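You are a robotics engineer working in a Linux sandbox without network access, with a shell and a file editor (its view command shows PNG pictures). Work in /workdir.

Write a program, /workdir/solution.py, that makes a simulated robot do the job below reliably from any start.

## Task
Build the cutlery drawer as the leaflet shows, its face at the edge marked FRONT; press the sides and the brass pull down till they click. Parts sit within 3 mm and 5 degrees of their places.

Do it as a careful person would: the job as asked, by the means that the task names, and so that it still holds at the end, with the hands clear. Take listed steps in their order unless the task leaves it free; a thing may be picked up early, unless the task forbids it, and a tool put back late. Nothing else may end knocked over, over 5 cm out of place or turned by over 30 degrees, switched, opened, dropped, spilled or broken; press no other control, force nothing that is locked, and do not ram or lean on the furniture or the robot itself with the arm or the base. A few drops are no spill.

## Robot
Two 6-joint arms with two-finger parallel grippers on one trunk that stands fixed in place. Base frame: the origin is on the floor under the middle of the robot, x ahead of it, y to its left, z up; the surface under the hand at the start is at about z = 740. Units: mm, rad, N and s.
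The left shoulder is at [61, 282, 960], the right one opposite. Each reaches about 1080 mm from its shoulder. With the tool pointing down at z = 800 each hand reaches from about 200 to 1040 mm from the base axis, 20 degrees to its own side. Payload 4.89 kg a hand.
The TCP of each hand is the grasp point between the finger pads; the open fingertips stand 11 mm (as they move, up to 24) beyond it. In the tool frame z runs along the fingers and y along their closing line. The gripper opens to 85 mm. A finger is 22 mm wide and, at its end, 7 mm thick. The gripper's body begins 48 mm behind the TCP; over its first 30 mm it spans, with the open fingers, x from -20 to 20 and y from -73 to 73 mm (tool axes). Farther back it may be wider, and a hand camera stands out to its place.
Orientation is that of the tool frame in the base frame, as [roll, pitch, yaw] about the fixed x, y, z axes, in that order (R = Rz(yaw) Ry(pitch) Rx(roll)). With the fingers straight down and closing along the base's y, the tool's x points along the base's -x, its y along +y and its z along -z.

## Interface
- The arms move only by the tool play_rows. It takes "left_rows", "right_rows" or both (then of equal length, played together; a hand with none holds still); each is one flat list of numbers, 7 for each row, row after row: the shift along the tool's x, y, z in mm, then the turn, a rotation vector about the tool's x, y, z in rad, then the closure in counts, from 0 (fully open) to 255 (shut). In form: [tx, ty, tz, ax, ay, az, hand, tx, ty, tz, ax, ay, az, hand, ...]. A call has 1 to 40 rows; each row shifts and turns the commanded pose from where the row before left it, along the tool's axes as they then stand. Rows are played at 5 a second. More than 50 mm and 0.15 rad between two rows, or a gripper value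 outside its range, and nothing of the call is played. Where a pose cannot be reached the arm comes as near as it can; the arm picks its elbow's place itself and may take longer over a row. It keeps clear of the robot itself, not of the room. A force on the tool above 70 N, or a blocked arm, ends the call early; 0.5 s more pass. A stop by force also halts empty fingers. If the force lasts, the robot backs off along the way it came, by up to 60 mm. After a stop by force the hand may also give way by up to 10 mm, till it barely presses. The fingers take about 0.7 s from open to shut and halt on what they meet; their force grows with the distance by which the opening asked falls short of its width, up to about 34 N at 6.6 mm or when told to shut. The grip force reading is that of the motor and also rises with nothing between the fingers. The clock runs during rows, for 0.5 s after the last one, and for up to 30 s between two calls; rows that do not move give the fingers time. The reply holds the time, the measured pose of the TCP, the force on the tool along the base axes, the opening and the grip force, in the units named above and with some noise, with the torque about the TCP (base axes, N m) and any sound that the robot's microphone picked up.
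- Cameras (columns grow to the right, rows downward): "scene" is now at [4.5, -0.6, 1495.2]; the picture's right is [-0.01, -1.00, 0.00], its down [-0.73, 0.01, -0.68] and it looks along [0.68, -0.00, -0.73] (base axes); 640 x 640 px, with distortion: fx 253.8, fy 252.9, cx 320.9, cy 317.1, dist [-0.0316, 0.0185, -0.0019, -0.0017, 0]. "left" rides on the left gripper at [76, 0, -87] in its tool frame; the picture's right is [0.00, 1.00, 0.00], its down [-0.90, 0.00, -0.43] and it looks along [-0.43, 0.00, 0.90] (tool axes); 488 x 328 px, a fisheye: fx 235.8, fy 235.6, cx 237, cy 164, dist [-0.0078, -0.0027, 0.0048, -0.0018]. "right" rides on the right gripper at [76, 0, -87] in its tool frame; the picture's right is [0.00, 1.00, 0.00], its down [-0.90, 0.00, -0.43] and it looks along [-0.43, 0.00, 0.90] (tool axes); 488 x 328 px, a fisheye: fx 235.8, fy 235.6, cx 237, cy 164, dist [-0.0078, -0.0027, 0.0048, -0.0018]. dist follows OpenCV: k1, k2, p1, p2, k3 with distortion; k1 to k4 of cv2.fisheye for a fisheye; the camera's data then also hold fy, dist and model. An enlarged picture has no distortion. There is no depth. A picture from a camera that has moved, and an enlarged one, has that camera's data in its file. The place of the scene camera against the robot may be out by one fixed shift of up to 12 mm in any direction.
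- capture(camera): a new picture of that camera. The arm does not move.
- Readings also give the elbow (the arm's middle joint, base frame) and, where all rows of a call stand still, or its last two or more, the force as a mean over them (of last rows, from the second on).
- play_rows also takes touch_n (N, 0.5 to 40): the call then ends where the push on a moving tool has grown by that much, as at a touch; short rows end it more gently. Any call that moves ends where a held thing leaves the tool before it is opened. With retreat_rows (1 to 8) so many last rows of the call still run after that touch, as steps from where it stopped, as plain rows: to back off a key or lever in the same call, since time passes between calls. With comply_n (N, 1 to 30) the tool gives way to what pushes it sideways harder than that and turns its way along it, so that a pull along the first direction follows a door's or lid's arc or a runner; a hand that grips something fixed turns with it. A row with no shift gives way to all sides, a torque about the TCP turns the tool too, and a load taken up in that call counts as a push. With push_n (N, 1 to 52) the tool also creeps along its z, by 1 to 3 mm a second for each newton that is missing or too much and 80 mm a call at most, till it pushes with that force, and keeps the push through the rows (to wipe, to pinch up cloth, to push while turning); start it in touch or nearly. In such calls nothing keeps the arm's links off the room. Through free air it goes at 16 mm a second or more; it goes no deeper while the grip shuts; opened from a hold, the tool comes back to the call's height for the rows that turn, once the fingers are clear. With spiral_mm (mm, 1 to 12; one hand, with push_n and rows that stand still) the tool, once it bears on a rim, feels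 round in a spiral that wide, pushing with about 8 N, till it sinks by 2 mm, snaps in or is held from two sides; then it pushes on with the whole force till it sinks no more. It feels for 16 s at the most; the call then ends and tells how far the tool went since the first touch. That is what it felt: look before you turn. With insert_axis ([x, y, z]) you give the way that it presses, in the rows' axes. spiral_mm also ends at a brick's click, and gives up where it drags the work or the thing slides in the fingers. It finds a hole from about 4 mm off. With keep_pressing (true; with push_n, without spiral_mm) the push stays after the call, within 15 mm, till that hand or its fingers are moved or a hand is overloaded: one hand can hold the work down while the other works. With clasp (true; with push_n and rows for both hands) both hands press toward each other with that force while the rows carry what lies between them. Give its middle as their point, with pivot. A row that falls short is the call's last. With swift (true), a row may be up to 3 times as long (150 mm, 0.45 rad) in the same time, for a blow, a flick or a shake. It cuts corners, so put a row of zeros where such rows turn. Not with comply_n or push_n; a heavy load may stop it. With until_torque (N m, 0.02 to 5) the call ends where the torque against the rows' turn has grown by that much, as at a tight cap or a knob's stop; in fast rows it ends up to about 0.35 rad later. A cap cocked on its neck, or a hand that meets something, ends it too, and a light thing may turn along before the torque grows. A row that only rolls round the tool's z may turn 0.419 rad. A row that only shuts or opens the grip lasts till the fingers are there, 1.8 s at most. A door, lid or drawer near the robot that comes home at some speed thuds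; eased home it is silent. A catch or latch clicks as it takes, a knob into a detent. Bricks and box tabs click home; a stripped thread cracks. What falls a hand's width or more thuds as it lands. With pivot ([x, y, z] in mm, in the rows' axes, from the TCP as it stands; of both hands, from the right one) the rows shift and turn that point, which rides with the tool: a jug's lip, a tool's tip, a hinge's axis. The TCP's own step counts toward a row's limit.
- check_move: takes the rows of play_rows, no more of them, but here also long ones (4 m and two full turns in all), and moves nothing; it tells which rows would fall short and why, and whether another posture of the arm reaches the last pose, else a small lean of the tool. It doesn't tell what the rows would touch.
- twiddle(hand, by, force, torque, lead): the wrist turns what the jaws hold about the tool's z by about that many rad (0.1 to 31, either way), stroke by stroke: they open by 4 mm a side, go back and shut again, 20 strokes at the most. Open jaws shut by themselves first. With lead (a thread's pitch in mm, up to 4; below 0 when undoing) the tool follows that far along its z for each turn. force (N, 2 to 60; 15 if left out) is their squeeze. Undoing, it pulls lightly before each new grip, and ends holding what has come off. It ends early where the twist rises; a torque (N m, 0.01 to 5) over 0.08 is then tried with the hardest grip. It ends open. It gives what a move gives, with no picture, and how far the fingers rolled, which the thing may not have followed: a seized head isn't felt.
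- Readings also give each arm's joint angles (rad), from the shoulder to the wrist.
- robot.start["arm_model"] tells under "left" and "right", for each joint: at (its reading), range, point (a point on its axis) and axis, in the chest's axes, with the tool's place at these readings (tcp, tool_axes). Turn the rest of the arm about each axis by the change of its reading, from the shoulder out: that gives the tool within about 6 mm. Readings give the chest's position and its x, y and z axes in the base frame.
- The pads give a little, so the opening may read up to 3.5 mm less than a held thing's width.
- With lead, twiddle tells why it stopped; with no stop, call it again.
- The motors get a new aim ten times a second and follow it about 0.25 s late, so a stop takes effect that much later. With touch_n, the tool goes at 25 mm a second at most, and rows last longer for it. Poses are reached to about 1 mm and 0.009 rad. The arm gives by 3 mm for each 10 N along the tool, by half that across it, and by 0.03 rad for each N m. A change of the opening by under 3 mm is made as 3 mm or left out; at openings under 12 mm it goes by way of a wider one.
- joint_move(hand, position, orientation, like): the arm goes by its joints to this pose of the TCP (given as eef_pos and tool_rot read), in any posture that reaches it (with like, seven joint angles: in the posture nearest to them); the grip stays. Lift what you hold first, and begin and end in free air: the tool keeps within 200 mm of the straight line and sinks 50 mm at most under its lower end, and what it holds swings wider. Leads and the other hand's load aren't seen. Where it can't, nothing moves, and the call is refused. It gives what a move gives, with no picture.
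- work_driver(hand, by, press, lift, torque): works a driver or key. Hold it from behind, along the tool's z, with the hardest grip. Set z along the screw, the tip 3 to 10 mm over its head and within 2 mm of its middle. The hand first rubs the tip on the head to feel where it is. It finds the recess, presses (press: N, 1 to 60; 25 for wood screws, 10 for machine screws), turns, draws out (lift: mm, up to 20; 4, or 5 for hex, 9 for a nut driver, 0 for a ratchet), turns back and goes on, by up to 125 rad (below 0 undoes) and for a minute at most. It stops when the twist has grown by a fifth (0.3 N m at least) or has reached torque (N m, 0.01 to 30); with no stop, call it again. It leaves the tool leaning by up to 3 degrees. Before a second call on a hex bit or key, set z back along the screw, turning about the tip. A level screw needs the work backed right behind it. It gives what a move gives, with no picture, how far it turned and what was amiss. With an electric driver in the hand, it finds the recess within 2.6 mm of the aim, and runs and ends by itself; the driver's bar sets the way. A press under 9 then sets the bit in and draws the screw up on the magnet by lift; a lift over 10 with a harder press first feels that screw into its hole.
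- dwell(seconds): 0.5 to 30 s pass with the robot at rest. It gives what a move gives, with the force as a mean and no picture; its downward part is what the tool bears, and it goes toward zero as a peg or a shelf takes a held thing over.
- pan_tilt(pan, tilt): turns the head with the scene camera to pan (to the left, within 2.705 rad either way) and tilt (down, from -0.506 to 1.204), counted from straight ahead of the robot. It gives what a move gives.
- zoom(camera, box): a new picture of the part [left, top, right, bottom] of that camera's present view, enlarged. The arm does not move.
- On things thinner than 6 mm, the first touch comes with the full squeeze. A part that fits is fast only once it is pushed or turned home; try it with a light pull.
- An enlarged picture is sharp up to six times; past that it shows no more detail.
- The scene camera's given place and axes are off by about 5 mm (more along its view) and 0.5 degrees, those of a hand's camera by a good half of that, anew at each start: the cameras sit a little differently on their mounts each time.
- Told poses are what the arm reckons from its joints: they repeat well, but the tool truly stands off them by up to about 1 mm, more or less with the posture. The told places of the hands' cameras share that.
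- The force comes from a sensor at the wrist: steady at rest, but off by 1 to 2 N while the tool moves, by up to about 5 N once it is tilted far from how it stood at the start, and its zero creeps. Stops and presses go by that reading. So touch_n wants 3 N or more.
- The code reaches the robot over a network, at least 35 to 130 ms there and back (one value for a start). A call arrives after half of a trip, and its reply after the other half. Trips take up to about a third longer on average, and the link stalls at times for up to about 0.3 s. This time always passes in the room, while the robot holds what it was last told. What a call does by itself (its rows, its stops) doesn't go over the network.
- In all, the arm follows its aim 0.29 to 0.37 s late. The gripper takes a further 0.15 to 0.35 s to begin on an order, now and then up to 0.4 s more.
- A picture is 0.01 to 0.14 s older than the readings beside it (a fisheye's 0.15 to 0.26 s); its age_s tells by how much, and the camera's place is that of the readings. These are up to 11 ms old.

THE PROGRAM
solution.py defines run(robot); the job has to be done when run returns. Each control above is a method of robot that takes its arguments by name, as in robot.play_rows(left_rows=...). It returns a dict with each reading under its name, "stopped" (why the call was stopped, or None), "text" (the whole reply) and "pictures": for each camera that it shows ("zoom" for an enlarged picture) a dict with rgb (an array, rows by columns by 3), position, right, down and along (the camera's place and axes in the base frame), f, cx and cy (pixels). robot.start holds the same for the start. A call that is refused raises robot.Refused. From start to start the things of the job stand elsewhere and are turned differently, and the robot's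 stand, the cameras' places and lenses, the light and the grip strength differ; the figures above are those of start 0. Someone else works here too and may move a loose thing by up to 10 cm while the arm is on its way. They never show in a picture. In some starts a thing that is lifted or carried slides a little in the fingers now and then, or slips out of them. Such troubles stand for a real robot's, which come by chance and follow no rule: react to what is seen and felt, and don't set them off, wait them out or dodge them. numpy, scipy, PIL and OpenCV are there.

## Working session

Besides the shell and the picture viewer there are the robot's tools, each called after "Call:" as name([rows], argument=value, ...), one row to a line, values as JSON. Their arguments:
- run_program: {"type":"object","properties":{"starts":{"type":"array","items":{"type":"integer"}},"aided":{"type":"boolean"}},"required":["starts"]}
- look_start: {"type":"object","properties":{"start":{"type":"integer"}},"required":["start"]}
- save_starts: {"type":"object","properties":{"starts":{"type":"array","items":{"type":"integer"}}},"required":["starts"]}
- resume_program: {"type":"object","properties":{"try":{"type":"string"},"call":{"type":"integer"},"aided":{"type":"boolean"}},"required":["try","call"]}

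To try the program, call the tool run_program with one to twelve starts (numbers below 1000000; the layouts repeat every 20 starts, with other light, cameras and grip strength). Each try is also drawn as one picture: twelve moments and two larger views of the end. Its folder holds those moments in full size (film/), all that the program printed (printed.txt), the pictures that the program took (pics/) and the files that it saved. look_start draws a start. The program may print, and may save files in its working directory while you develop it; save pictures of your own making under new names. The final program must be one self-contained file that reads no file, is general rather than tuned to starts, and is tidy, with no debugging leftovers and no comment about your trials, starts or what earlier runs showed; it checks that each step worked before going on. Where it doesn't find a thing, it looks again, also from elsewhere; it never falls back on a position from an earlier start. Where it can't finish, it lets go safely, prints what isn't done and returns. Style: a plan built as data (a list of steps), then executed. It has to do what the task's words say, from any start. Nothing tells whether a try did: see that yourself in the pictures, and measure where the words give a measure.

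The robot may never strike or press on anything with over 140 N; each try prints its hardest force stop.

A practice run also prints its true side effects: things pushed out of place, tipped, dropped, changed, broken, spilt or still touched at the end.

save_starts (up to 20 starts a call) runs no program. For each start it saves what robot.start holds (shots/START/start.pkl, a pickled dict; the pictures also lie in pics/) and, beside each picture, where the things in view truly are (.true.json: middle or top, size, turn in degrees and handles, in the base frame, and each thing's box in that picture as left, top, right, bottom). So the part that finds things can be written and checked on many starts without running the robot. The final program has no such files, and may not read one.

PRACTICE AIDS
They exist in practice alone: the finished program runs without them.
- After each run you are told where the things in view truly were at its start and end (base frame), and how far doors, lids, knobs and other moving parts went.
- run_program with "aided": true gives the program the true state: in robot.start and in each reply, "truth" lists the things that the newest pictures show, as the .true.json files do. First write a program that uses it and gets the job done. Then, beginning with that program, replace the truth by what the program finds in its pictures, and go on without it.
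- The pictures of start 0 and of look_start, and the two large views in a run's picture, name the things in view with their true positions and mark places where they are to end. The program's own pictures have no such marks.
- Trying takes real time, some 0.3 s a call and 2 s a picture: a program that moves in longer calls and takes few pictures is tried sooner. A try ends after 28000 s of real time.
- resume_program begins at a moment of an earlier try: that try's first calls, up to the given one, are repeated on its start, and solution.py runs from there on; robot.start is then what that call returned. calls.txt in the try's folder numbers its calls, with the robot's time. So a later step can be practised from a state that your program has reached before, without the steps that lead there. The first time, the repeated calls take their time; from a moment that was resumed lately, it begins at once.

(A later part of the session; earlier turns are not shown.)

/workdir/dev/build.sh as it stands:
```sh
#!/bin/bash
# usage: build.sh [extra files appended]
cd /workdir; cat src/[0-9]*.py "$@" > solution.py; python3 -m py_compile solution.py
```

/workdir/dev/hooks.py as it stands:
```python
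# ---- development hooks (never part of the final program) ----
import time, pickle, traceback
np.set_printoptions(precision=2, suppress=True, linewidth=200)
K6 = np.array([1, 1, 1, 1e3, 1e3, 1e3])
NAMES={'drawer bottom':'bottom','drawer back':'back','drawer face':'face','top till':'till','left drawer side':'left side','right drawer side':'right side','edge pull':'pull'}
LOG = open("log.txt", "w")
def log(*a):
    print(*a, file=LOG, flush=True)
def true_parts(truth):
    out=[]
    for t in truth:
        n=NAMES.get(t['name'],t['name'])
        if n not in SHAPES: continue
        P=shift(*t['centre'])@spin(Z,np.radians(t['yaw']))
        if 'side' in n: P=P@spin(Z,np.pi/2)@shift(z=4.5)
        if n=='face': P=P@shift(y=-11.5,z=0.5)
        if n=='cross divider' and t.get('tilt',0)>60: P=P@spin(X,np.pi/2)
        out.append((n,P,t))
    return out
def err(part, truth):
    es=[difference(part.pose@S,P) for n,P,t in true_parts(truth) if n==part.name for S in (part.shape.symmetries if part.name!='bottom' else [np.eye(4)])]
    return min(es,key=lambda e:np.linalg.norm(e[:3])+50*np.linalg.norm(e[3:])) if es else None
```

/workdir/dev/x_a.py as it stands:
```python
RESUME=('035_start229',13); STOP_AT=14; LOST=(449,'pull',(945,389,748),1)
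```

```bash
cd /workdir && cat src/95_run.py src/90_plan.py src/75_cell.py
```

```text
# ---------------------------------------------------------------------------------------------
# Carrying out the plan
# ---------------------------------------------------------------------------------------------

ATTEMPTS = 12
TOLERANCE = 2.0


def park(cell, part, onward=None, site=None):
    """Set the part down clear of the drawer and of its way to a new site; returns whether there
    was a way to."""
    bottom = cell.world.bottom
    site = bottom.pose if site is None else site
    keep_clear = (swept(bottom.shape.boxes, bottom.pose, site).grown(-30)
                  + finished_drawer(ASSEMBLY).at(site))
    transfer = plan_parking(cell.arms, cell.world, part, keep_clear, onward)
    if transfer:
        pick(cell, transfer, part)
        set_down(cell, transfer.arm, transfer.goal)
    return transfer is not None


def pass_on(cell, part, goal):
    """Get the part from one hand into the other; returns whether there was a way to."""
    handover = plan_handover(cell.arms, cell.world, part, goal)
    if handover:
        hand_over(cell, part, *handover)
    return handover is not None


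def draw_out(cell, part):
    """Draw the part to where it is easier to take; returns whether there was a way to."""
    plan = None if holder(cell.arms, part) else plan_drag(cell.arms, cell.world, part)
    if plan:
        (place, way), before = plan, part.pose[:3, 3]
        drag(cell, part, place, way, 8)
        part.lose()
        get_clear(cell)
        find(cell, part)
        followed = np.linalg.norm(part.pose[:3, 3] - before) > 25
        part.snags = () if followed else (*part.snags, unit(way))
    return plan is not None


def prepare(cell):
    """Clear a site that the arms reach well, bring the bottom there and read its print."""
    world, bottom = cell.world, cell.world.bottom
    if world.drawer_doubted:
        look_at_drawer(cell)
    find_lost(cell)
    site = plan_site(cell.arms, world, ASSEMBLY)
    log('site', site[:2, 3] - bottom.pose[:2, 3])
    hindrances = in_the_way(world, site, ASSEMBLY) + [arm.load for arm in cell.arms if arm.load]
    for part in reversed(dict.fromkeys(hindrances)):
        cell.part = part
        if not park(cell, part, site=site):
            draw_out(cell, part)
            raise Setback(f"the {part.name} is in the way")
    way, cell.part = site[:3, 3] - bottom.pose[:3, 3], None
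    if np.linalg.norm(way) > 10:
        drag(cell, bottom, top_of(bottom) + 60 * unit(way), way, 20)
    pictures = look_at_drawer(cell)
    if not turn_to_front(world, pictures):
        raise Setback("the word FRONT isn't to be seen")
    room, planned_room = (room_to_build(world, pose, ASSEMBLY) for pose in (bottom.pose, site))
    if apart(bottom.shape, bottom.pose, site) > 35 or room < min(3, planned_room - 3):
        raise Setback("the bottom isn't at its site")


def fetch(cell, part, step):
    """Get the part into a hand that can seat it; returns the transfer that is left to do."""
    world = cell.world
    for _ in range(4):
        goal = world.bottom.pose @ step.seat
        transfer = plan_transfer(cell.arms, world, part, goal)
        if transfer:
            pick(cell, transfer, part)
            return transfer
        if not (park(cell, part, onward=goal) or pass_on(cell, part, goal)
                or draw_out(cell, part) or park(cell, part)):
            break
    if not holder(cell.arms, part):
        for doubted in [other for other in world.loose if other.boxes().gap(part.boxes()) < 25]:
            doubted.lose()
    raise Setback(f"no hand can take the {part.name} to its seat")


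def secure(cell, part, step):
    """Press the part home and make sure that it is; returns whether it is."""
    world = cell.world
    seat = inverse(world.bottom.pose) @ nearest_alike(
        part.shape, world.bottom.pose @ step.seat, part.pose)
    fast = click_home(cell, [part, *world.built])
    off = inspect(cell, part, seat)
    if part.shape.catches:
        return fast
    if np.hypot(*off[:2]) > TOLERANCE or np.abs(off[3:]).max() > 0.06:
        return False
    if abs(off[2]) < TOLERANCE:
        return True
    part.pose = upright(part.shape, part.pose)
    fingers = gripper_boxes(0).at(press(cell, part, (0, 0), GENTLE))
    return fingers.gap(part.shape.boxes.at(world.bottom.pose @ seat)) < TOLERANCE


def nearly_seated(cell, part, step):
    goal = cell.world.bottom.pose @ step.seat
    off = np.abs(difference(nearest_alike(part.shape, part.pose, goal), goal))
    limits = 4, 4, min(12, step.rims[-1] - 2), 0.1, 0.1, 0.05
    return not holder(cell.arms, part) and np.all(off < limits)


def build_in(cell, step):
    """Take a part to its seat, unless it is there, and see it home."""
    world = cell.world
    part = cell.part = world.next_part(step.part)
    if world.drawer_doubted:
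        look_at_drawer(cell)
    if cell.clicked:
        part.pose = world.bottom.pose @ step.seat
    if not holder(cell.arms, part):
        find_lost(cell)
    if part.pose is None:
        find(cell, part)
    if not (nearly_seated(cell, part, step) and secure(cell, part, step)):
        transfer = fetch(cell, part, step)
        log('transfer', transfer.arm.side, transfer.cost)
        insert(cell, transfer.arm, step, inverse(world.bottom.pose) @ transfer.goal)
        if not secure(cell, part, step):
            raise Setback(f"the {part.name} doesn't go home")
    part.seat, cell.part = step.seat, None
    world.set_drawer(world.bottom.pose)


def check_catches(cell):
    if not click_home(cell, cell.world.built):
        raise Setback("not all catches were heard to click")


def finish(cell):
    """Set down what is still held, and take the hands away."""
    for arm in cell.arms:
        if arm.load and not park(cell, arm.load):
            lay_down(cell, arm)
    get_clear(cell)
    for arm in cell.arms:
        cell.rest(arm)


def start_afresh(cell):
    """Set down what is held, take the hands away, and doubt the drawer and the part at issue."""
    cell.world.drawer_doubted = True
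    finish(cell)
    if cell.part and cell.part.pose is not None:
        cell.part.lose()


def persist(cell, action, *arguments):
    """Carry out an action, and after a setback try it again; afresh, if that setback has come
    before.  Returns the last setback if all attempts fail, else None."""
    troubles = []
    for _ in range(ATTEMPTS):
        try:
            if troubles:
                get_clear(cell)
                if troubles.count(troubles[-1]) % 2 == 0:
                    start_afresh(cell)
            action(cell, *arguments)
            return None
        except Setback as setback:
            log('SETBACK', setback)
            troubles.append(str(setback))
    return troubles[-1]


PLAN = [("finding the parts", survey), ("laying out the bottom", prepare),
        *((f"building in the {step.part}", build_in, step) for step in ASSEMBLY),
        ("making sure of the catches", check_catches)]


def run(robot):
    cell = Cell(robot, [step.part for step in ASSEMBLY])
    for index, (_, action, *arguments) in enumerate(PLAN):
        trouble = persist(cell, action, *arguments)
        if trouble:
            print(f"Given up: {trouble}. Not done: {', '.join(name for name, *_ in PLAN[index:])}.")
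            break
    trouble = persist(cell, finish)
    if trouble:
        print(f"The hands aren't clear: {trouble}.")
# ---------------------------------------------------------------------------------------------
# The leaflet's steps
# ---------------------------------------------------------------------------------------------

@dataclass(eq=False)
class Step:
    """A part and its seat.  The rims are the heights over the seat at which the part enters
    holes or grooves.  It starts down in front of its seat by the lead, to keep it off its
    neighbours.  Just over its seat it moves to and fro by the rub, to drop into a notch."""
    part: str
    seat: np.ndarray
    rims: tuple
    lead: float = 0.0
    rub: float = 0.0


ACROSS = np.pi / 2
ASSEMBLY = [
    Step("left side", seat("left side", -123, 0, yaw=ACROSS), (9,)),
    Step("right side", seat("right side", 123, 0, yaw=ACROSS), (9,)),
    Step("inner front", seat("inner front", 0, -123), (68,)),
    Step("back", seat("back", 0, 123), (68,)),
    Step("cross divider", seat("cross divider", 0, 58), (68,)),
    *(Step("long divider", seat("long divider", x, -32.5, yaw=ACROSS), (68, 45))
      for x in LONG_SLOTS),
    *(Step("short divider", seat("short divider", x, 90.5, yaw=ACROSS), (68, 45))
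      for x in SHORT_SLOTS),
    Step("face", seat("face", 0, -145.2, foot=3), (77, 20), lead=2.5),
    Step("pull", seat("pull", 0, -153.4, foot=82), (16,), rub=3.5),
    Step("till", seat("till", 0, 88, foot=57), (23,), lead=1.5),
]


# ---------------------------------------------------------------------------------------------
# The robot in its surroundings
# ---------------------------------------------------------------------------------------------

HAND_MOUNT = (1.8, 1.8, 4.5, 0.004, 0.004, 0.004)
SCENE_MOUNT = (10.0, 10.0, 12.0, 0.01, 0.01, 0.01)
HAND_DRIFT = (0.4, 0.5, 0.7, 0.002, 0.002, 0.0015)
SCENE_DRIFT = (1.5, 1.5, 2.0, 0.0005, 0.0005, 0.002)
REST_PLACE = np.array([420.0, 680.0, 1030.0])


def surroundings(place, radius):
    return place + radius * np.array([X, -X, Y, -Y])


class Cell:
    """The arms, the cameras, what is known of the table, and the part that is being dealt with."""

    def __init__(self, robot, names):
        self.link, self.world = Link(robot), World(names)
        self.arms = [Arm(self.link, side) for side in HANDS]
        self.mounts = {side: Estimate(np.eye(4), HAND_MOUNT) for side in HANDS}
        self.mounts["scene"] = Estimate(np.eye(4), SCENE_MOUNT)
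        self.first_pictures, self.part = {}, None
        self.overview = self.picture(robot.start["pictures"]["scene"], "scene")

    @property
    def clicked(self):
        """Whether a part that isn't counted as built in yet has clicked home."""
        return self.link.latched > sum(bool(part.shape.catches) for part in self.world.built)

    def other(self, arm):
        return self.arms[1 - self.arms.index(arm)]

    def picture(self, data, camera):
        arms = joined(arm.boxes(JOINT_CAPS) for arm in self.arms)
        picture = Picture(data, self.mounts[camera], arms, self.first_pictures.get(camera))
        self.first_pictures.setdefault(camera, picture)
        return picture

    def capture(self, arm):
        reply = self.link.call("capture", camera=arm.side)
        return self.picture(reply["pictures"][arm.side], arm.side)

    def zoom(self, camera, view, points):
        """An enlarged picture of the part of the camera's view that shows the points."""
        pixels = view.project(points)
        low, high = pixels.min(0), pixels.max(0)
        size = np.clip((high - low).max() + 6, view.size.max() / 7, view.size.min())
        corner = np.clip((low + high - size) / 2, 0, view.size - size)
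        box = [int(value) for value in (*corner, *(corner + size))]
        reply = self.link.call("zoom", camera=camera, box=box)
        return self.picture(reply["pictures"]["zoom"], camera)

    def from_afar(self, place, radius):
        """The scene camera's picture of what lies within the radius of a place."""
        return self.zoom("scene", self.overview, surroundings(place, radius))

    def close_ups(self, arm, part, from_afar=()):
        """The hand's picture of the part, enlarged too if that is small.  Where the scene camera's
        picture of some parts is added, both cameras get mounts that may be fitted to agree."""
        pictures = [self.capture(arm)]
        corners = part.shape.hull.at(part.pose).grown(12).corners()[0]
        if np.ptp(pictures[0].project(corners), axis=0).max() < 220:
            pictures.append(self.zoom(arm.side, pictures[0], corners))
        if from_afar:
            mount = Estimate(self.mounts[arm.side].pose, HAND_DRIFT)
            for picture in pictures:
                picture.mount = mount
            corners = joined(each.boxes() for each in from_afar).grown(15).corners()
            pictures.append(self.zoom("scene", self.overview, corners.reshape(-1, 3)))
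            pictures[-1].mount = Estimate(self.mounts["scene"].pose, SCENE_DRIFT)
        return pictures

    def route(self, arm, goal):
        obstacles = self.world.obstacles(without=[arm.load]) + self.other(arm).boxes()
        return plan_route(arm, goal, obstacles)

    def travel(self, arm, goal):
        """Move the arm, with its load, clear of all that is known."""
        route = self.route(arm, goal)
        if route is None:
            raise Setback(f"the {arm.side} hand has no clear way")
        arm.move(*route)

    def rest(self, arm):
        """Take the arm out of the way."""
        pose = look_down(REST_PLACE * (1, arm.sign, 1))
        if np.linalg.norm(arm.pose[:3, 3] - pose[:3, 3]) > 20:
            self.travel(arm, pose)

    def engage(self, arm):
        """Leave the table to this arm."""
        self.rest(self.other(arm))

    def view(self, arm, target, distance, turn=0.0):
        """A picture of the target by the arm's camera, or None if the arm can't get there."""
        pose = viewpoint(arm, target, distance, turn, self.world.obstacles(without=[arm.load]))
        if pose is None or self.other(arm).load:
            return None
        self.engage(arm)
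        route = self.route(arm, pose)
        if route is None:
            return None
        arm.move(*route)
        if not arm.load:
            arm.set_opening(FULL_OPENING)
        return self.capture(arm)

    def nearest(self, place):
        """The arms, first the one that is at work or else nearer to the place."""
        return sorted(self.arms, key=lambda arm: (not arm.load, np.linalg.norm(arm.base - place)))
```

```bash
cd /workdir && cat src/70_planning.py
```

```text
# ---------------------------------------------------------------------------------------------
# Planning of grasps, ways and places
# ---------------------------------------------------------------------------------------------

WIDEST_GRASP = 70.0
GRASP_DEPTHS = (32.0, 24.0, 17.0, 13.5)
GRASP_TILTS = (0.0, -0.17, 0.17, -0.35, 0.35, -0.52, 0.52, -0.7, 0.7)
GRASP_OFFSETS = (0.0, -20.0, 20.0, -40.0, 40.0, -70.0, 70.0)
LEAST_SLOPE, GOOD_SLOPE = 0.3, 0.7
TRAVEL_MARGIN = 20.0


@dataclass
class Grasp:
    """The tool's pose in the part's frame, the width held and the opening to come with."""
    tool: np.ndarray
    width: float
    opening: int
    cost: float


@lru_cache(maxsize=None)
def grasps(name, axis, sign):
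    """The grasps that come at the shape along one of its axes, the firmest first."""
    shape, found = SHAPES[name], []
    inward = sign * np.eye(3)[axis]
    for centre, half in zip(shape.holds.centres, shape.holds.halves):
        deepest = 2 * half[axis] - 2
        depths = sorted({min(depth, deepest) for depth in GRASP_DEPTHS})
        for closing, flip in itertools.product({0, 1, 2} - {axis}, (1, -1)):
            width, across = 2 * half[closing], flip * np.eye(3)[closing]
            along = np.cross(across, inward)
            frame = np.eye(4)
            frame[:3] = np.column_stack([along, across, inward, centre - half[axis] * inward])
            for depth, tilt, offset in itertools.product(depths, GRASP_TILTS, GRASP_OFFSETS):
                if width > WIDEST_GRASP or abs(offset) > max(abs(half @ along) - 25, 0):
                    continue
                tip = shift(offset + depth / 2 * np.tan(tilt), 0, depth - 11 * abs(np.sin(tilt)))
                tool = frame @ tip @ spin(Y, tilt) @ shift(z=-tip_reach(width))
                cost = (6 * abs(tilt) + abs(offset + centre @ along) / 14
                        + abs(centre @ across) / 20 + (depths[-1] - depth) / 7)
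                found.append(Grasp(tool, width, int(width + (18 if width > 15 else 14)), cost))
                found.append(Grasp(tool, width, int(width + 8), cost + 1.5))
    return sorted(found, key=lambda grasp: grasp.cost)


def grasps_from_above(part):
    """The grasps along those of the part's axes that slope enough, the firmest first."""
    found = (grasps(part.name, axis, -np.sign(slope))
             for axis, slope in enumerate(part.pose[2, :3]) if abs(slope) > LEAST_SLOPE)
    return sorted(sum(found, []), key=lambda grasp: grasp.cost)


def raised(pose, height):
    return shift(z=height) @ pose


def clearance(boxes, obstacles):
    return min(boxes.gap(obstacles), boxes.lowest() - TABLE)


def free_height(boxes, obstacles, margin):
    """How far the boxes have to rise to be clear of the obstacles."""
    return next((height for height in np.arange(margin, 200.0, 2.0)
                 if boxes.at(shift(z=height)).gap(obstacles) >= margin), 200.0)


def holder(arms, part):
    return next((arm for arm in arms if arm.load is part), None)


class Spot:
    """A pose at which a part is to be taken or let go, with the obstacles there."""

    def __init__(self, shape, pose, obstacles):
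        self.pose, self.own, self.obstacles = pose, shape.boxes.at(pose), obstacles
        self.lift = free_height(self.own, obstacles, 6.0) + 12
        self.least_slope = GOOD_SLOPE if np.abs(pose[2, :3]).max() > 0.97 else LEAST_SLOPE

    def cost(self, arm, grasp):
        """What it costs the arm to use this grasp here; infinite if it can't."""
        tool, strain = self.pose @ grasp.tool, 0.0
        slope = -tool[2, 2]
        for pose in (tool, raised(tool, self.lift), tool @ shift(z=-60)):
            posture = arm.posture(pose)
            strain = max(strain, posture.strain)
            if slope < self.least_slope or not posture.easy:
                return np.inf
        gripper, links = gripper_boxes(grasp.opening), arm.posture(tool).boxes().grown(12)
        fingers = (gripper + gripper_boxes(round(grasp.width))).at(tool)
        if gripper.at(tool).gap(self.own) < 1 or (fingers + links).lowest() < TABLE + 1:
            return np.inf
        hand = joined(gripper.at(tool @ shift(z=-back)) for back in (0, 20, 45))
        room = (hand + links).gap(self.obstacles, 6.0)
        if room < 1.2:
            return np.inf
        return strain + max(0, 6 - room) / 2 + 25 * max(0, GOOD_SLOPE - slope)


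@dataclass
class Transfer:
    """Which arm holds a part, how, and the pose at which it takes it or lets go of it."""
    arm: Arm
    grasp: Grasp
    goal: np.ndarray
    cost: float


def ways_to_hold(arms, obstacles, part):
    """The ways to take the part where it is, the firmest first; or the way it is held."""
    arm = holder(arms, part)
    if arm:
        yield Transfer(arm, replace(arm.grasp, tool=inverse(arm.hold), cost=0.0), part.pose, 0.0)
        return
    spot = Spot(part.shape, part.pose, obstacles)
    for grasp, arm in itertools.product(grasps_from_above(part), arms):
        cost = grasp.cost + spot.cost(arm, grasp)
        if np.isfinite(cost):
            yield Transfer(arm, grasp, part.pose, cost)


def ways_to_seat(arms, obstacles, name, goal):
    """The ways to hold a part at its goal, or at a pose that is alike."""
    for turn in SHAPES[name].symmetries:
        yield from ways_to_hold(arms, obstacles, Part(name, goal @ turn))


def plan_transfer(arms, world, part, goal, holds=None):
    """The best way to take the part to the goal, or to a pose that is alike; or None."""
    obstacles = world.obstacles(without=[part])
    spots = [Spot(part.shape, goal @ turn, obstacles) for turn in part.shape.symmetries]
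    best = Transfer(None, None, None, np.inf)
    for hold in ways_to_hold(arms, obstacles, part) if holds is None else holds:
        arm, grasp = hold.arm, hold.grasp
        if grasp.cost > best.cost:
            break
        for spot in spots:
            turns = [arm.posture(pose @ grasp.tool).turn for pose in (part.pose, spot.pose)]
            cost = hold.cost + spot.cost(arm, grasp) + 0.15 * abs(turns[1] - turns[0])
            if cost < best.cost:
                best = Transfer(arm, grasp, spot.pose, cost)
    return best if best.arm else None


def varied(holds, count):
    """The best of the holds, but only one for each place and slant of a hand."""
    chosen = {}
    for hold in sorted(holds, key=lambda hold: hold.cost):
        tool = hold.grasp.tool
        mark = *np.rint(tool[:3, :3].ravel() * 2), *np.rint(tool[:3, 3] @ tool[:3, :2] / 15)
        chosen.setdefault((hold.arm.side, *mark), hold)
    return list(chosen.values())[:count]


def plan_meeting(world, part, giver, taker):
    """A pose of the part above the table at which both hands can hold it; None if there is none."""
    tools = giver.grasp.tool, taker.grasp.tool
    across = unit(carry(tools[1], -240 * Z) - carry(tools[0], -240 * Z))
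    down = tools[0][:3, 2] + tools[1][:3, 2] - 0.1 * tools[0][:3, 0]
    ahead = unit(np.cross(down, across))
    frame = np.eye(4)
    frame[:3, :3] = np.column_stack([ahead, across, np.cross(ahead, across)])
    facing = spin(Z, np.pi * (giver.arm.sign > 0)) @ inverse(frame)
    obstacles = world.obstacles(without=[part])
    leans = sorted(itertools.product((0, -0.4, 0.4), (0, -0.4, 0.4), (0, -0.4, 0.4, -0.8, 0.8)),
                   key=np.linalg.norm)
    for height, lean, ahead in itertools.product((140, 190, 250), leans, (170, 90)):
        pose = make_pose((world.table[0, 0] + ahead, 0, TABLE + height), lean) @ facing
        sides = []
        for hold in (giver, taker):
            poses = [pose @ hold.grasp.tool @ shift(z=-back) for back in (0, 110)]
            postures = [hold.arm.posture(tool) for tool in poses]
            if all(posture.easy and posture.strain < 0.5 for posture in postures):
                sides.append((joined(gripper_boxes(hold.grasp.opening).at(tool) for tool in poses),
                              joined(posture.boxes() for posture in postures)))
        if len(sides) == 2 and sides[0][1].gap(sides[1][1]) > 30 and clearance(
                joined([*sides[0], *sides[1], part.shape.boxes.at(pose)]), obstacles) > 30:
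            return pose
    return None


def plan_handover(arms, world, part, goal):
    """How one hand takes the part, where it passes it on, and how the other seats it; or None."""
    obstacles = world.obstacles(without=[part])
    pairs = itertools.product(varied(ways_to_hold(arms, obstacles, part), 60),
                              varied(ways_to_seat(arms, obstacles, part.name, goal), 60))
    tried = 0
    for giver, taker in sorted(pairs, key=lambda pair: pair[0].cost + pair[1].cost):
        hands = (joined(gripper_boxes(hold.grasp.opening).at(hold.grasp.tool @ shift(z=-back))
                        for back in (0, 25, 50)) for hold in (giver, taker))
        if giver.arm is not taker.arm and tried < 30 and Boxes.gap(*hands, 13.0) > 12:
            meeting, tried = plan_meeting(world, part, giver, taker), tried + 1
            if meeting is not None:
                return giver, meeting, taker
    return None


def finished_drawer(steps):
    return SHAPES["bottom"].boxes + joined(SHAPES[step.part].boxes.at(step.seat) for step in steps)


def reach_to_spare(arm, name, pose, lift):
    """The arm's spare reach with the tool pointing down at the part's top, lifted."""
    return arm.posture(look_down(pose[:3, 3] + (SHAPES[name].half[2] + lift) * Z)).spare


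def swept(boxes, start, goal):
    """The boxes at several points of a straight push from the start to the goal."""
    return joined(boxes.at(moved_to(start, place))
                  for place in np.linspace(start[:3, 3], goal[:3, 3], 5))


def in_the_way(world, site, steps):
    """The loose parts that would hinder the bottom's way to the site or the work there."""
    path = swept(world.bottom.shape.boxes, world.bottom.pose, site)
    drawer = finished_drawer(steps).at(site)
    return [part for part in world.loose if not world.racked(part)
            and (part.boxes().gap(path) < 12 or part.boxes().gap(drawer, 80) < 50)]


def room_to_build(world, site, steps):
    """How far the finished drawer would stay from the racks and the leaflet."""
    return finished_drawer(steps).at(site).gap(world.obstacles(without=world.parts))


def rehearse(arms, world, site, steps):
    """The cost of all transfers with the bottom at the site."""
    world, total = world.imagined(), 0.0
    for part in in_the_way(world, site, steps):
        part.pose = None
    world.set_drawer(site)
    for step in steps:
        part, goal = world.next_part(step.part), site @ step.seat
        if not any(ways_to_seat(arms, world.obstacles(without=[part]), part.name, goal)):
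            total += 100
        elif part.pose is not None:
            transfer = plan_transfer(arms, world, part, goal)
            total += min(transfer.cost if transfer else np.inf, 20 if world.racked(part) else 8)
        part.pose, part.seat = goal, step.seat
    return total


def plan_site(arms, world, steps):
    """Where on the table the arms can best build the drawer."""
    start, finished, bottom = world.bottom.pose, finished_drawer(steps), world.bottom.shape.boxes
    movable = [part for part in world.loose if not world.racked(part)]
    fixed = world.obstacles(without=[world.bottom, *movable])
    room = min(bottom.at(start).gap(fixed) - 2, 10)
    fetchers = {part.name: [arm for arm in arms if reach_to_spare(arm, part.name, part.pose, 0) > 0]
                for part in world.loose if part not in movable}
    options = []
    for dx, dy in itertools.product(range(48, -300, -12), range(-120, 121, 20)):
        site = shift(dx, dy) @ start
        overhang = world.table[0, 0] - bottom.at(site).corners()[..., 0].min()
        if (dx or dy) and (overhang > 15 or swept(bottom, start, site).gap(fixed) < room):
            continue
        spares = np.array([max(reach_to_spare(arm, step.part, site @ step.seat, 70)
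                               for arm in fetchers.get(step.part) or arms) for step in steps])
        cost = (np.sum(np.maximum(25 - spares, 0) ** 2) / 600 + max(0, overhang + 75) ** 2 / 1300
                + max(0, 40 - finished.at(site).gap(fixed)) / 8 + np.hypot(dx, dy) / 100
                + max(0, 16 - room_to_build(world, site, steps))
                + 2 * bool(dx or dy) + 3 * len(in_the_way(world, site, steps)))
        options.append((cost, site))
    options.sort(key=lambda option: option[0])
    best, least = start, np.inf
    for cost, site in options[:40:2]:
        if cost > options[0][0] + (least - 20) / 4 + 1:
            break
        total = cost + rehearse(arms, world, site, steps)
        if total < least:
            best, least = site, total
    return best


def plan_parking(arms, world, part, keep_clear, onward=None):
    """A transfer that sets the part down, as it stands, at a free spot; if an onward goal is
    given, at one from which it can be taken there."""
    obstacles = world.obstacles(without=[part])
    holds = varied(ways_to_hold(arms, obstacles, part), 40)
    holds.sort(key=lambda hold: hold.grasp.cost)
    arm = holder(arms, part)
    rest = moved_to(squared(POINT_DOWN @ arm.hold if arm else part.pose), (0, 0, 0))
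    rest = spin(Z, heading(part.pose) - heading(rest)) @ rest
    rest = raised(rest, TABLE - part.shape.boxes.at(rest).lowest())
    topples = part.shape.hull.at(rest).lowest() > TABLE + 1
    seatings = holds if onward is None else list(ways_to_seat(arms, obstacles, part.name, onward))
    if not holds or not seatings or (topples and onward is not None):
        return None
    bases = [np.array([arm.base[:2] for arm in {way.arm for way in ways}])
             for ways in (holds, seatings)]
    spots = []
    for x, y in itertools.product(range(440, 960, 25), range(-700, 701, 35)):
        remoteness = max(np.linalg.norm(group - (x, y), axis=1).min() for group in bases)
        cost = np.linalg.norm(part.pose[:2, 3] - (x, y)) + 2 * max(0, remoteness - 750)
        if remoteness < 950:
            spots += [(cost + 30 * abs(turn), x, y, turn) for turn in np.arange(-3, 5) * np.pi / 4]

    def leads_on(pose):
        holds_there = ways_to_hold(arms, obstacles, Part(part.name, pose))
        return plan_transfer(arms, world, part, onward, holds_there) is not None

    taken = obstacles + keep_clear
    for margin in (65.0, 40.0, 25.0):
        poses = (shift(x, y) @ spin(Z, turn) @ rest for _, x, y, turn in sorted(spots))
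        free = (pose for pose in poses for boxes in [part.shape.hull.at(pose)]
                if world.on_table(boxes, 25) and boxes.gap(taken, margin) == margin)
        for pose in itertools.islice(free, 0, 180, 3):
            transfer = plan_transfer(arms, world, part, pose, holds)
            if transfer and (onward is None or leads_on(transfer.goal)):
                return transfer
    return None


def toward_base(arm, place):
    return unit((arm.base - place) * (1, 1, 0))


def leaning_out(arm, place, lean, turn, aside=0.0):
    """The tool at a place, pointing down but for leans away from the arm's base and aside."""
    outward = -toward_base(arm, place)
    tool = look_down((0, 0, 0), np.arctan2(outward[1], outward[0]) + turn)
    return moved_to(make_pose(turn=lean * np.cross(outward, Z) + aside * outward) @ tool, place)


def viewpoint(arm, target, distance, turn, obstacles):
    """A pose of the tool, well above the table, from which its camera looks at the target."""
    moving = arm.moving() if arm.load else gripper_boxes(FULL_OPENING)
    for lean in np.arange(0, 0.85, 0.05):
        pose = leaning_out(arm, target, lean, turn)
        pose = moved_to(pose, 2 * target - carry(pose @ CAMERA_MOUNT, distance * Z))
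        pose = raised(pose, max(0, TABLE + 138 - moving.at(pose).lowest()))
        if arm.posture(pose).easy and moving.at(pose).gap(obstacles) > 25:
            return pose
    return None


def plan_fingertip(arms, places, obstacles, dragged):
    """An arm and a pose that sets its shut fingertips on the first of the places, with room to
    carry them on to the others and what is dragged along; None if there is none."""
    options = []
    for arm, lean, aside, turn in itertools.product(
            arms, np.arange(10) / 10, (0, -0.3, 0.3), np.arange(-4, 8) * np.pi / 6):
        pose = leaning_out(arm, places[0], lean, turn, aside) @ shift(z=-tip_reach(0))
        pose = raised(pose, places[0][2] - gripper_boxes(0)[:4].at(pose).lowest())
        poses = [shift(*(place - places[0])) @ pose for place in places]
        postures = [arm.posture(raised(pose, height)) for pose in poses for height in (-15, 30)]
        if all(posture.easy for posture in postures):
            hands = [gripper_boxes(0).at(raised(pose, 6)) for pose in poses]
            room = min(joined([*hands, postures[0].boxes().grown(8)]).gap(obstacles, 6.0),
                       hands[0].gap(dragged), hands[0][4:].lowest() - TABLE - 14)
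            cost = (8 * np.hypot(lean, aside) + max(posture.strain for posture in postures) - room
                    + 0.1 * abs(postures[0].turn - arm.posture(arm.pose).turn)
                    + np.linalg.norm(arm.pose[:3, 3] - places[0]) / 400)
            options += [(cost, arm, pose)] if room > 0 else []
    return min(options, key=lambda option: option[0])[1:] if options else None


def top_of(part):
    """The point of the part's upper face that lies over its middle."""
    above = part.pose[:3, 3] + 500 * Z
    return above - part.shape.hull.at(part.pose).depths(above, -Z[None]) * Z


def behind(part, way):
    """A spot on the table from which fingertips that go this way sweep the part along."""
    far = part.pose[:3, 3] - 500 * unit(way)
    rim = far + part.shape.hull.at(part.pose).depths(far, unit(way)[None]) * unit(way)
    return np.r_[(rim - 24 * unit(way))[:2], TABLE]


def plan_drag(arms, world, part):
    """A place for the fingertips, behind the part or else on it, and a way from there that brings
    it to where it is easier to take; or None.  The part should brush little and go along its
    length, and not the way it has snagged."""
    obstacles, half, options = world.obstacles(without=[part]), part.shape.half, []
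    points = carry(part.pose, np.mgrid[-1:1:21j, -1:1:5j, -1:1:5j].reshape(3, -1).T * half)
    core = part.shape.hull.grown(-half / 2)

    def brushing(way):
        return np.mean([obstacles.grown(margin).contain(points + way) for margin in (-3, 3, 12)])

    def cost_at(pose):
        holds = ways_to_hold(arms, obstacles.grown(8), Part(part.name, pose))
        return min((hold.cost for hold in itertools.islice(holds, 8)), default=np.inf)

    for angle, length in itertools.product(np.arange(12) * np.pi / 6, (50, 90, 140)):
        way = length * spin(Z, heading(part.pose) + angle)[:3, 0]
        goal = shift(*way) @ part.pose
        brushed = [brushing(share * way) for share in np.linspace(0, 1, 8)]
        if (world.on_table(core.at(goal), 45) and max(brushed) < brushed[0] + 0.02
                and all(unit(way) @ snag < 0.8 for snag in part.snags)):
            effort = length * (0.01 + 0.2 * np.mean(brushed)) + 20 * brushed[0] * abs(np.sin(angle))
            cost = cost_at(goal) + effort
            options += [(cost, behind(part, way), way + 10 * unit(way)),
                        (cost + 4, top_of(part), way)]
    present = cost_at(part.pose)
    options.sort(key=lambda option: option[0])
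    return next(((place, way) for cost, place, way in options if cost < present and plan_fingertip(
        arms, np.linspace(place, place + way, 6), obstacles, part.boxes())), None)


def within_reach(arm, pose):
    """The pose, drawn toward the arm's base till the arm reaches it."""
    for distance in range(0, 400, 10):
        nearer = shift(*(distance * toward_base(arm, pose[:3, 3]))) @ pose
        if arm.posture(nearer).spare > 8:
            return nearer
    return pose


def plan_route(arm, goal, obstacles):
    """Poses to go through to the goal, low but clear of the obstacles; None if there are none."""
    start, moving = arm.aim, arm.moving()
    ends = [(end[:3, 3], max(clearance(moving.at(end), obstacles), 0)) for end in (start, goal)]

    def free(pose):
        posture = arm.posture(pose)
        wanted = min(gap - 1 + max(0, np.linalg.norm(pose[:3, 3] - place) - 60) / 4
                     for place, gap in ends)
        return (posture.feasible and posture.boxes().gap(obstacles) > 10
                and clearance(moving.at(pose), obstacles) >= min(wanted, TRAVEL_MARGIN))

    def passable(corners):
        ways = (arm.way(first, second, 25.0, 0.12) for first, second in zip(corners, corners[1:]))
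        return all(free(pose) for way in ways for pose in way)

    def routes():
        yield [goal]
        heights = np.arange(min(start[2, 3], goal[2, 3]), 1150, 12.0)
        overheads = [[within_reach(arm, raised(end, max(0, height - end[2, 3])))
                      for end in (start, goal)] for height in heights]
        for first, last in overheads:
            way = arm.way(first, last)
            middle = way[len(way) // 2]
            yield [first, last, goal]
            yield [first, shift(*(100 * toward_base(arm, middle[:3, 3]))) @ middle, last, goal]
        random = np.random.default_rng(0)
        for first, last in random.choice(overheads + [[start, goal]], 150):
            turned, moved = random.choice([first, *arm.way(first, last)], 2)
            detour = moved_to(turned, moved[:3, 3] + random.uniform((-200, -200, 0), 200))
            yield [first, detour, last, goal]

    return next((corners for corners in routes() if passable([start, *corners])), None)
```

```bash
cd /workdir && cp -r src /tmp/src_before_c15 && bash dev/build.sh dev/hooks.py dev/hooks2.py dev/x_a.py && echo built
```

```text
built
```

Call:
resume_program(try="034_start229", call=449)

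```text
start 229: the program ran to its end; ended at 959 s after 89 calls; force stops 0; side effects: none; picture: runs/041_start229/film.png
truly, at the start (base frame, mm): drawer bottom middle [689.0, 104.0, 746.0], turned -94.0 degrees; inner front middle [625.0, -245.0, 784.0], turned -90.0 degrees; drawer back middle [670.0, -245.0, 784.0], turned -90.0 degrees; cross divider middle [692.0, 50.0, 774.0], turned 167.0 degrees; long divider middle [715.0, 360.0, 772.0], turned 0.0 degrees; long divider middle [715.0, 398.0, 772.0], turned 0.0 degrees; long divider middle [715.0, 436.0, 772.0], turned 0.0 degrees; short divider middle [669.0, 474.0, 772.0], turned 0.0 degrees; short divider middle [761.0, 474.0, 772.0], turned 0.0 degrees; drawer face middle [732.0, -245.0, 797.0], turned -90.0 degrees; top till middle [891.0, -258.0, 751.0], turned -109.0 degrees; left drawer side middle [715.0, 319.0, 779.0], turned -90.0 degrees; right drawer side middle [715.0, 275.0, 779.0], turned -90.0 degrees; edge pull middle [1008.0, 349.0, 748.0], turned 148.0 degrees
truly, at the end (base frame, mm): drawer bottom middle [666.0, 69.0, 746.0], turned -89.0 degrees; inner front middle [543.0, 67.0, 786.0], turned -89.0 degrees; drawer back middle [789.0, 71.0, 786.0], turned -90.0 degrees; cross divider middle [723.0, 70.0, 774.0], turned -89.0 degrees; long divider middle [633.0, 127.0, 774.0], turned 1.0 degrees; long divider middle [633.0, 69.0, 774.0], turned 1.0 degrees; long divider middle [634.0, 10.0, 774.0], turned 1.0 degrees; short divider middle [756.0, 109.0, 774.0], turned 1.0 degrees; short divider middle [756.0, 32.0, 774.0], turned 1.0 degrees; drawer face middle [532.0, 68.0, 790.0], turned -89.0 degrees; top till middle [891.0, -258.0, 751.0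], turned -109.0 degrees; left drawer side middle [665.0, 192.0, 782.0], turned -89.0 degrees; right drawer side middle [667.0, -54.0, 782.0], turned -89.0 degrees; edge pull middle [511.0, 68.0, 829.0], turned -89.0 degrees
```

```bash
cd /workdir && tail -60 runs/041_start229/log.txt | cut -c1-200; cat runs/041_start229/printed.txt | tail
```

```text
[762s #449 cpu0] get_clear
STEP 13 #449 pull
[762s #449 cpu0] build_in pull
   drawer 0.57
[764s #451 cpu1] find pull
[764s #451 cpu1] look_for pull 
   found [(np.float64(0.02), -122), (np.float64(0.2), -53), (np.float64(0.59), 95)]
   at [972.13 371.73 765.37] up [-1.   -0.   -0.01] err None
   found [(np.float64(0.03), -267), (np.float64(0.18), -107), (np.float64(0.62), 201)]
   at [972.09 371.93 765.44] up [-1.    0.01 -0.01] err None
[781s #459 cpu26] park pull
[781s #459 cpu57] drag pull   
[824s #465 cpu58] get_clear
[827s #467 cpu58] find pull
[827s #467 cpu58] look_for pull 
   found [(np.float64(0.6), 100), (np.float64(0.2), -56), (np.float64(0.6), 100)]
   at [978.79 426.11 765.64] up [-1.   -0.   -0.01] err None
   found [(np.float64(0.61), 201), (np.float64(0.19), -114), (np.float64(0.61), 200)]
   at [979.08 426.23 765.28] up [-1.    0.   -0.01] err None
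[845s #476 cpu83] park pull
[845s #476 cpu116] hand_over pull   
[845s #476 cpu116] pick  pull
   scores (np.float64(0.65), np.float64(0.65))
   confirm [ 0.  -0.2  0.3 -2.   0.   0. ] err None
   scores (np.float64(0.7), np.float64(0.71))
   confirm [ 0.  -0.  -0.1 -1.3  0.  -0. ] err None
   part 0.65 [-0.5  0.  -0.8 -0.  -0.  -1.1] err None
   scores (np.float64(0.79), np.float64(0.79))
   confirm [ 0.1  0.7 -0.6 -2.8  0.2  3.3] err None
   scores (np.float64(0.81), np.float64(0.79))
   confirm [-0.1  0.2 -0.2 15.2 19.9  0.1] err None
[920s #508 cpu118] pick  pull
transfer right 0.02398946418377117
[920s #508 cpu118] insert right pull 
   drawer 0.57
   part 0.73 [ 0.1  0.4  0.4 -0.   5.1  0. ] err None drawer [ 0.4 -0.4 -0.6] err None
   drawer 0.56
   part 0.72 [-0.7  0.7 -0.3 -0.  -5.5  0. ] err None drawer [-0.8  0.5  0.1] err None
   rim 11.5 force [-1.1  0.  -0.2] [-0.04, -0.2, -0.08]
   rim 11.5 force [-0.6 -0.2 -0.6] [0.01, -0.15, -0.07]
   short -0.1 (0, 0)
[947s #527 cpu121] secure pull pull
[947s #527 cpu121] press pull  
   excess at touch 0.8
   pressing [0. 0. 0.] [0. 0. 0.] [0.6 0.6 1.1] wanted [-4.75 -0.07 20.56]
   pressing [ 0.6  0.2 -0.3] [ 1.39  0.21 -5.1 ] [-2.1 -0.4  9.9] wanted [-6.74 -0.1  29.13]
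   call 532 play_rows |  | heard snap
   pressing [ 1.2  0.6 -1.4] [  2.55   0.15 -10.1 ] [-5.4 -2.5 19.5] wanted [-8.9  -0.14 38.48]
   pressed [ 1.2  0.6 -1.4] [-5.4 -2.5 19.5] excess -0.6
[958s #534 cpu122] inspect pull 
   drawer 0.56
   part 0.68 [-0.7 -1.6 -0.7 21.3 12.7 -1.8] err None drawer [ 0.3 -0.7 -0.6] err None
   off [-1.2 -1.1 -0.6 21.3 12.7 -0.7]
end 959 538 cpu 123.001765457
```

View /workdir/runs/041_start229/film.png

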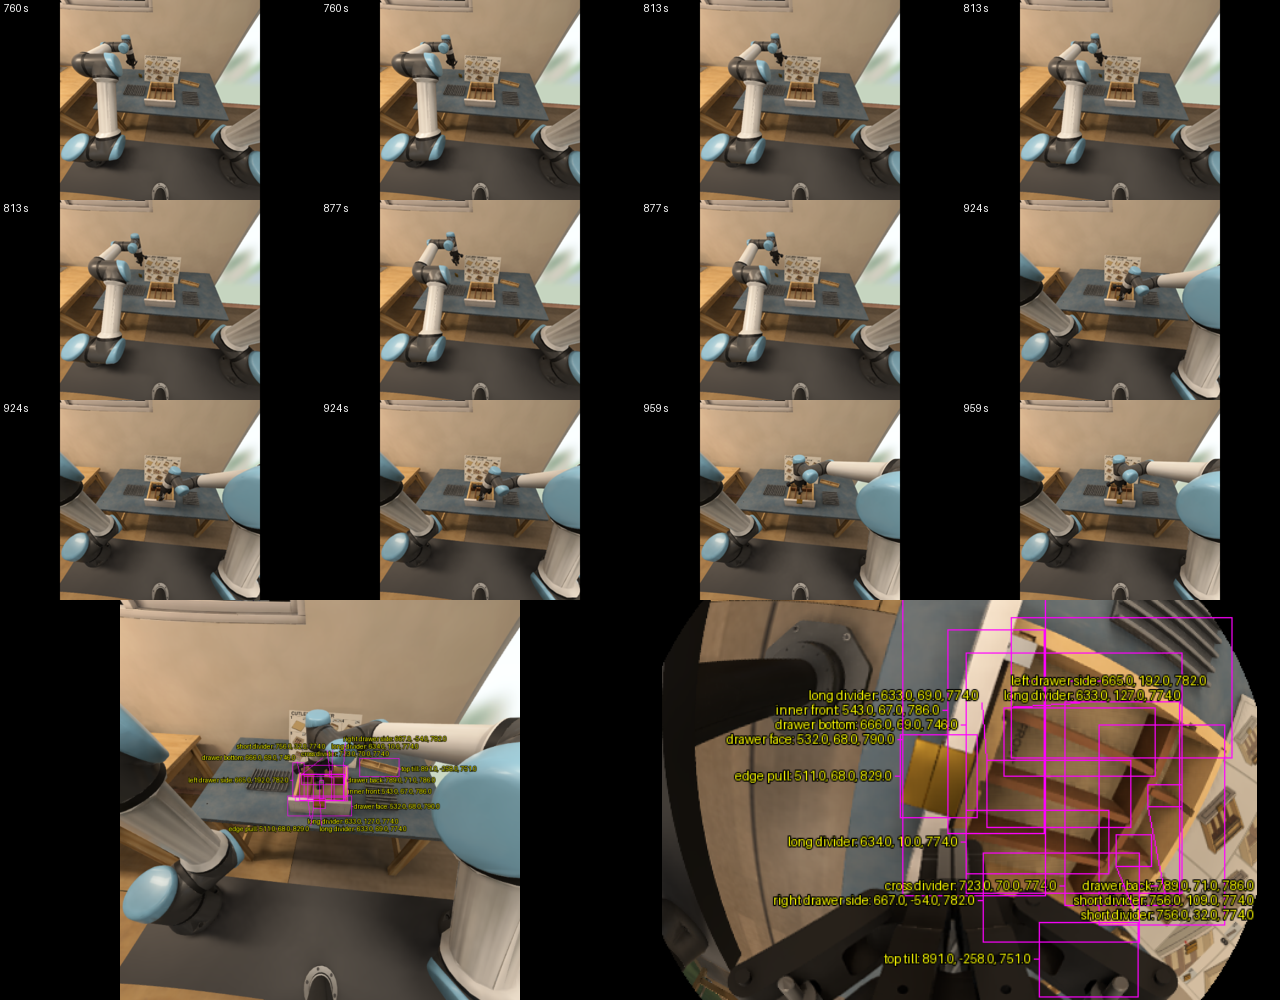

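```bash
cd /workdir && bash dev/build.sh dev/hooks.py dev/hooks2.py && echo built
```

```text
built
```

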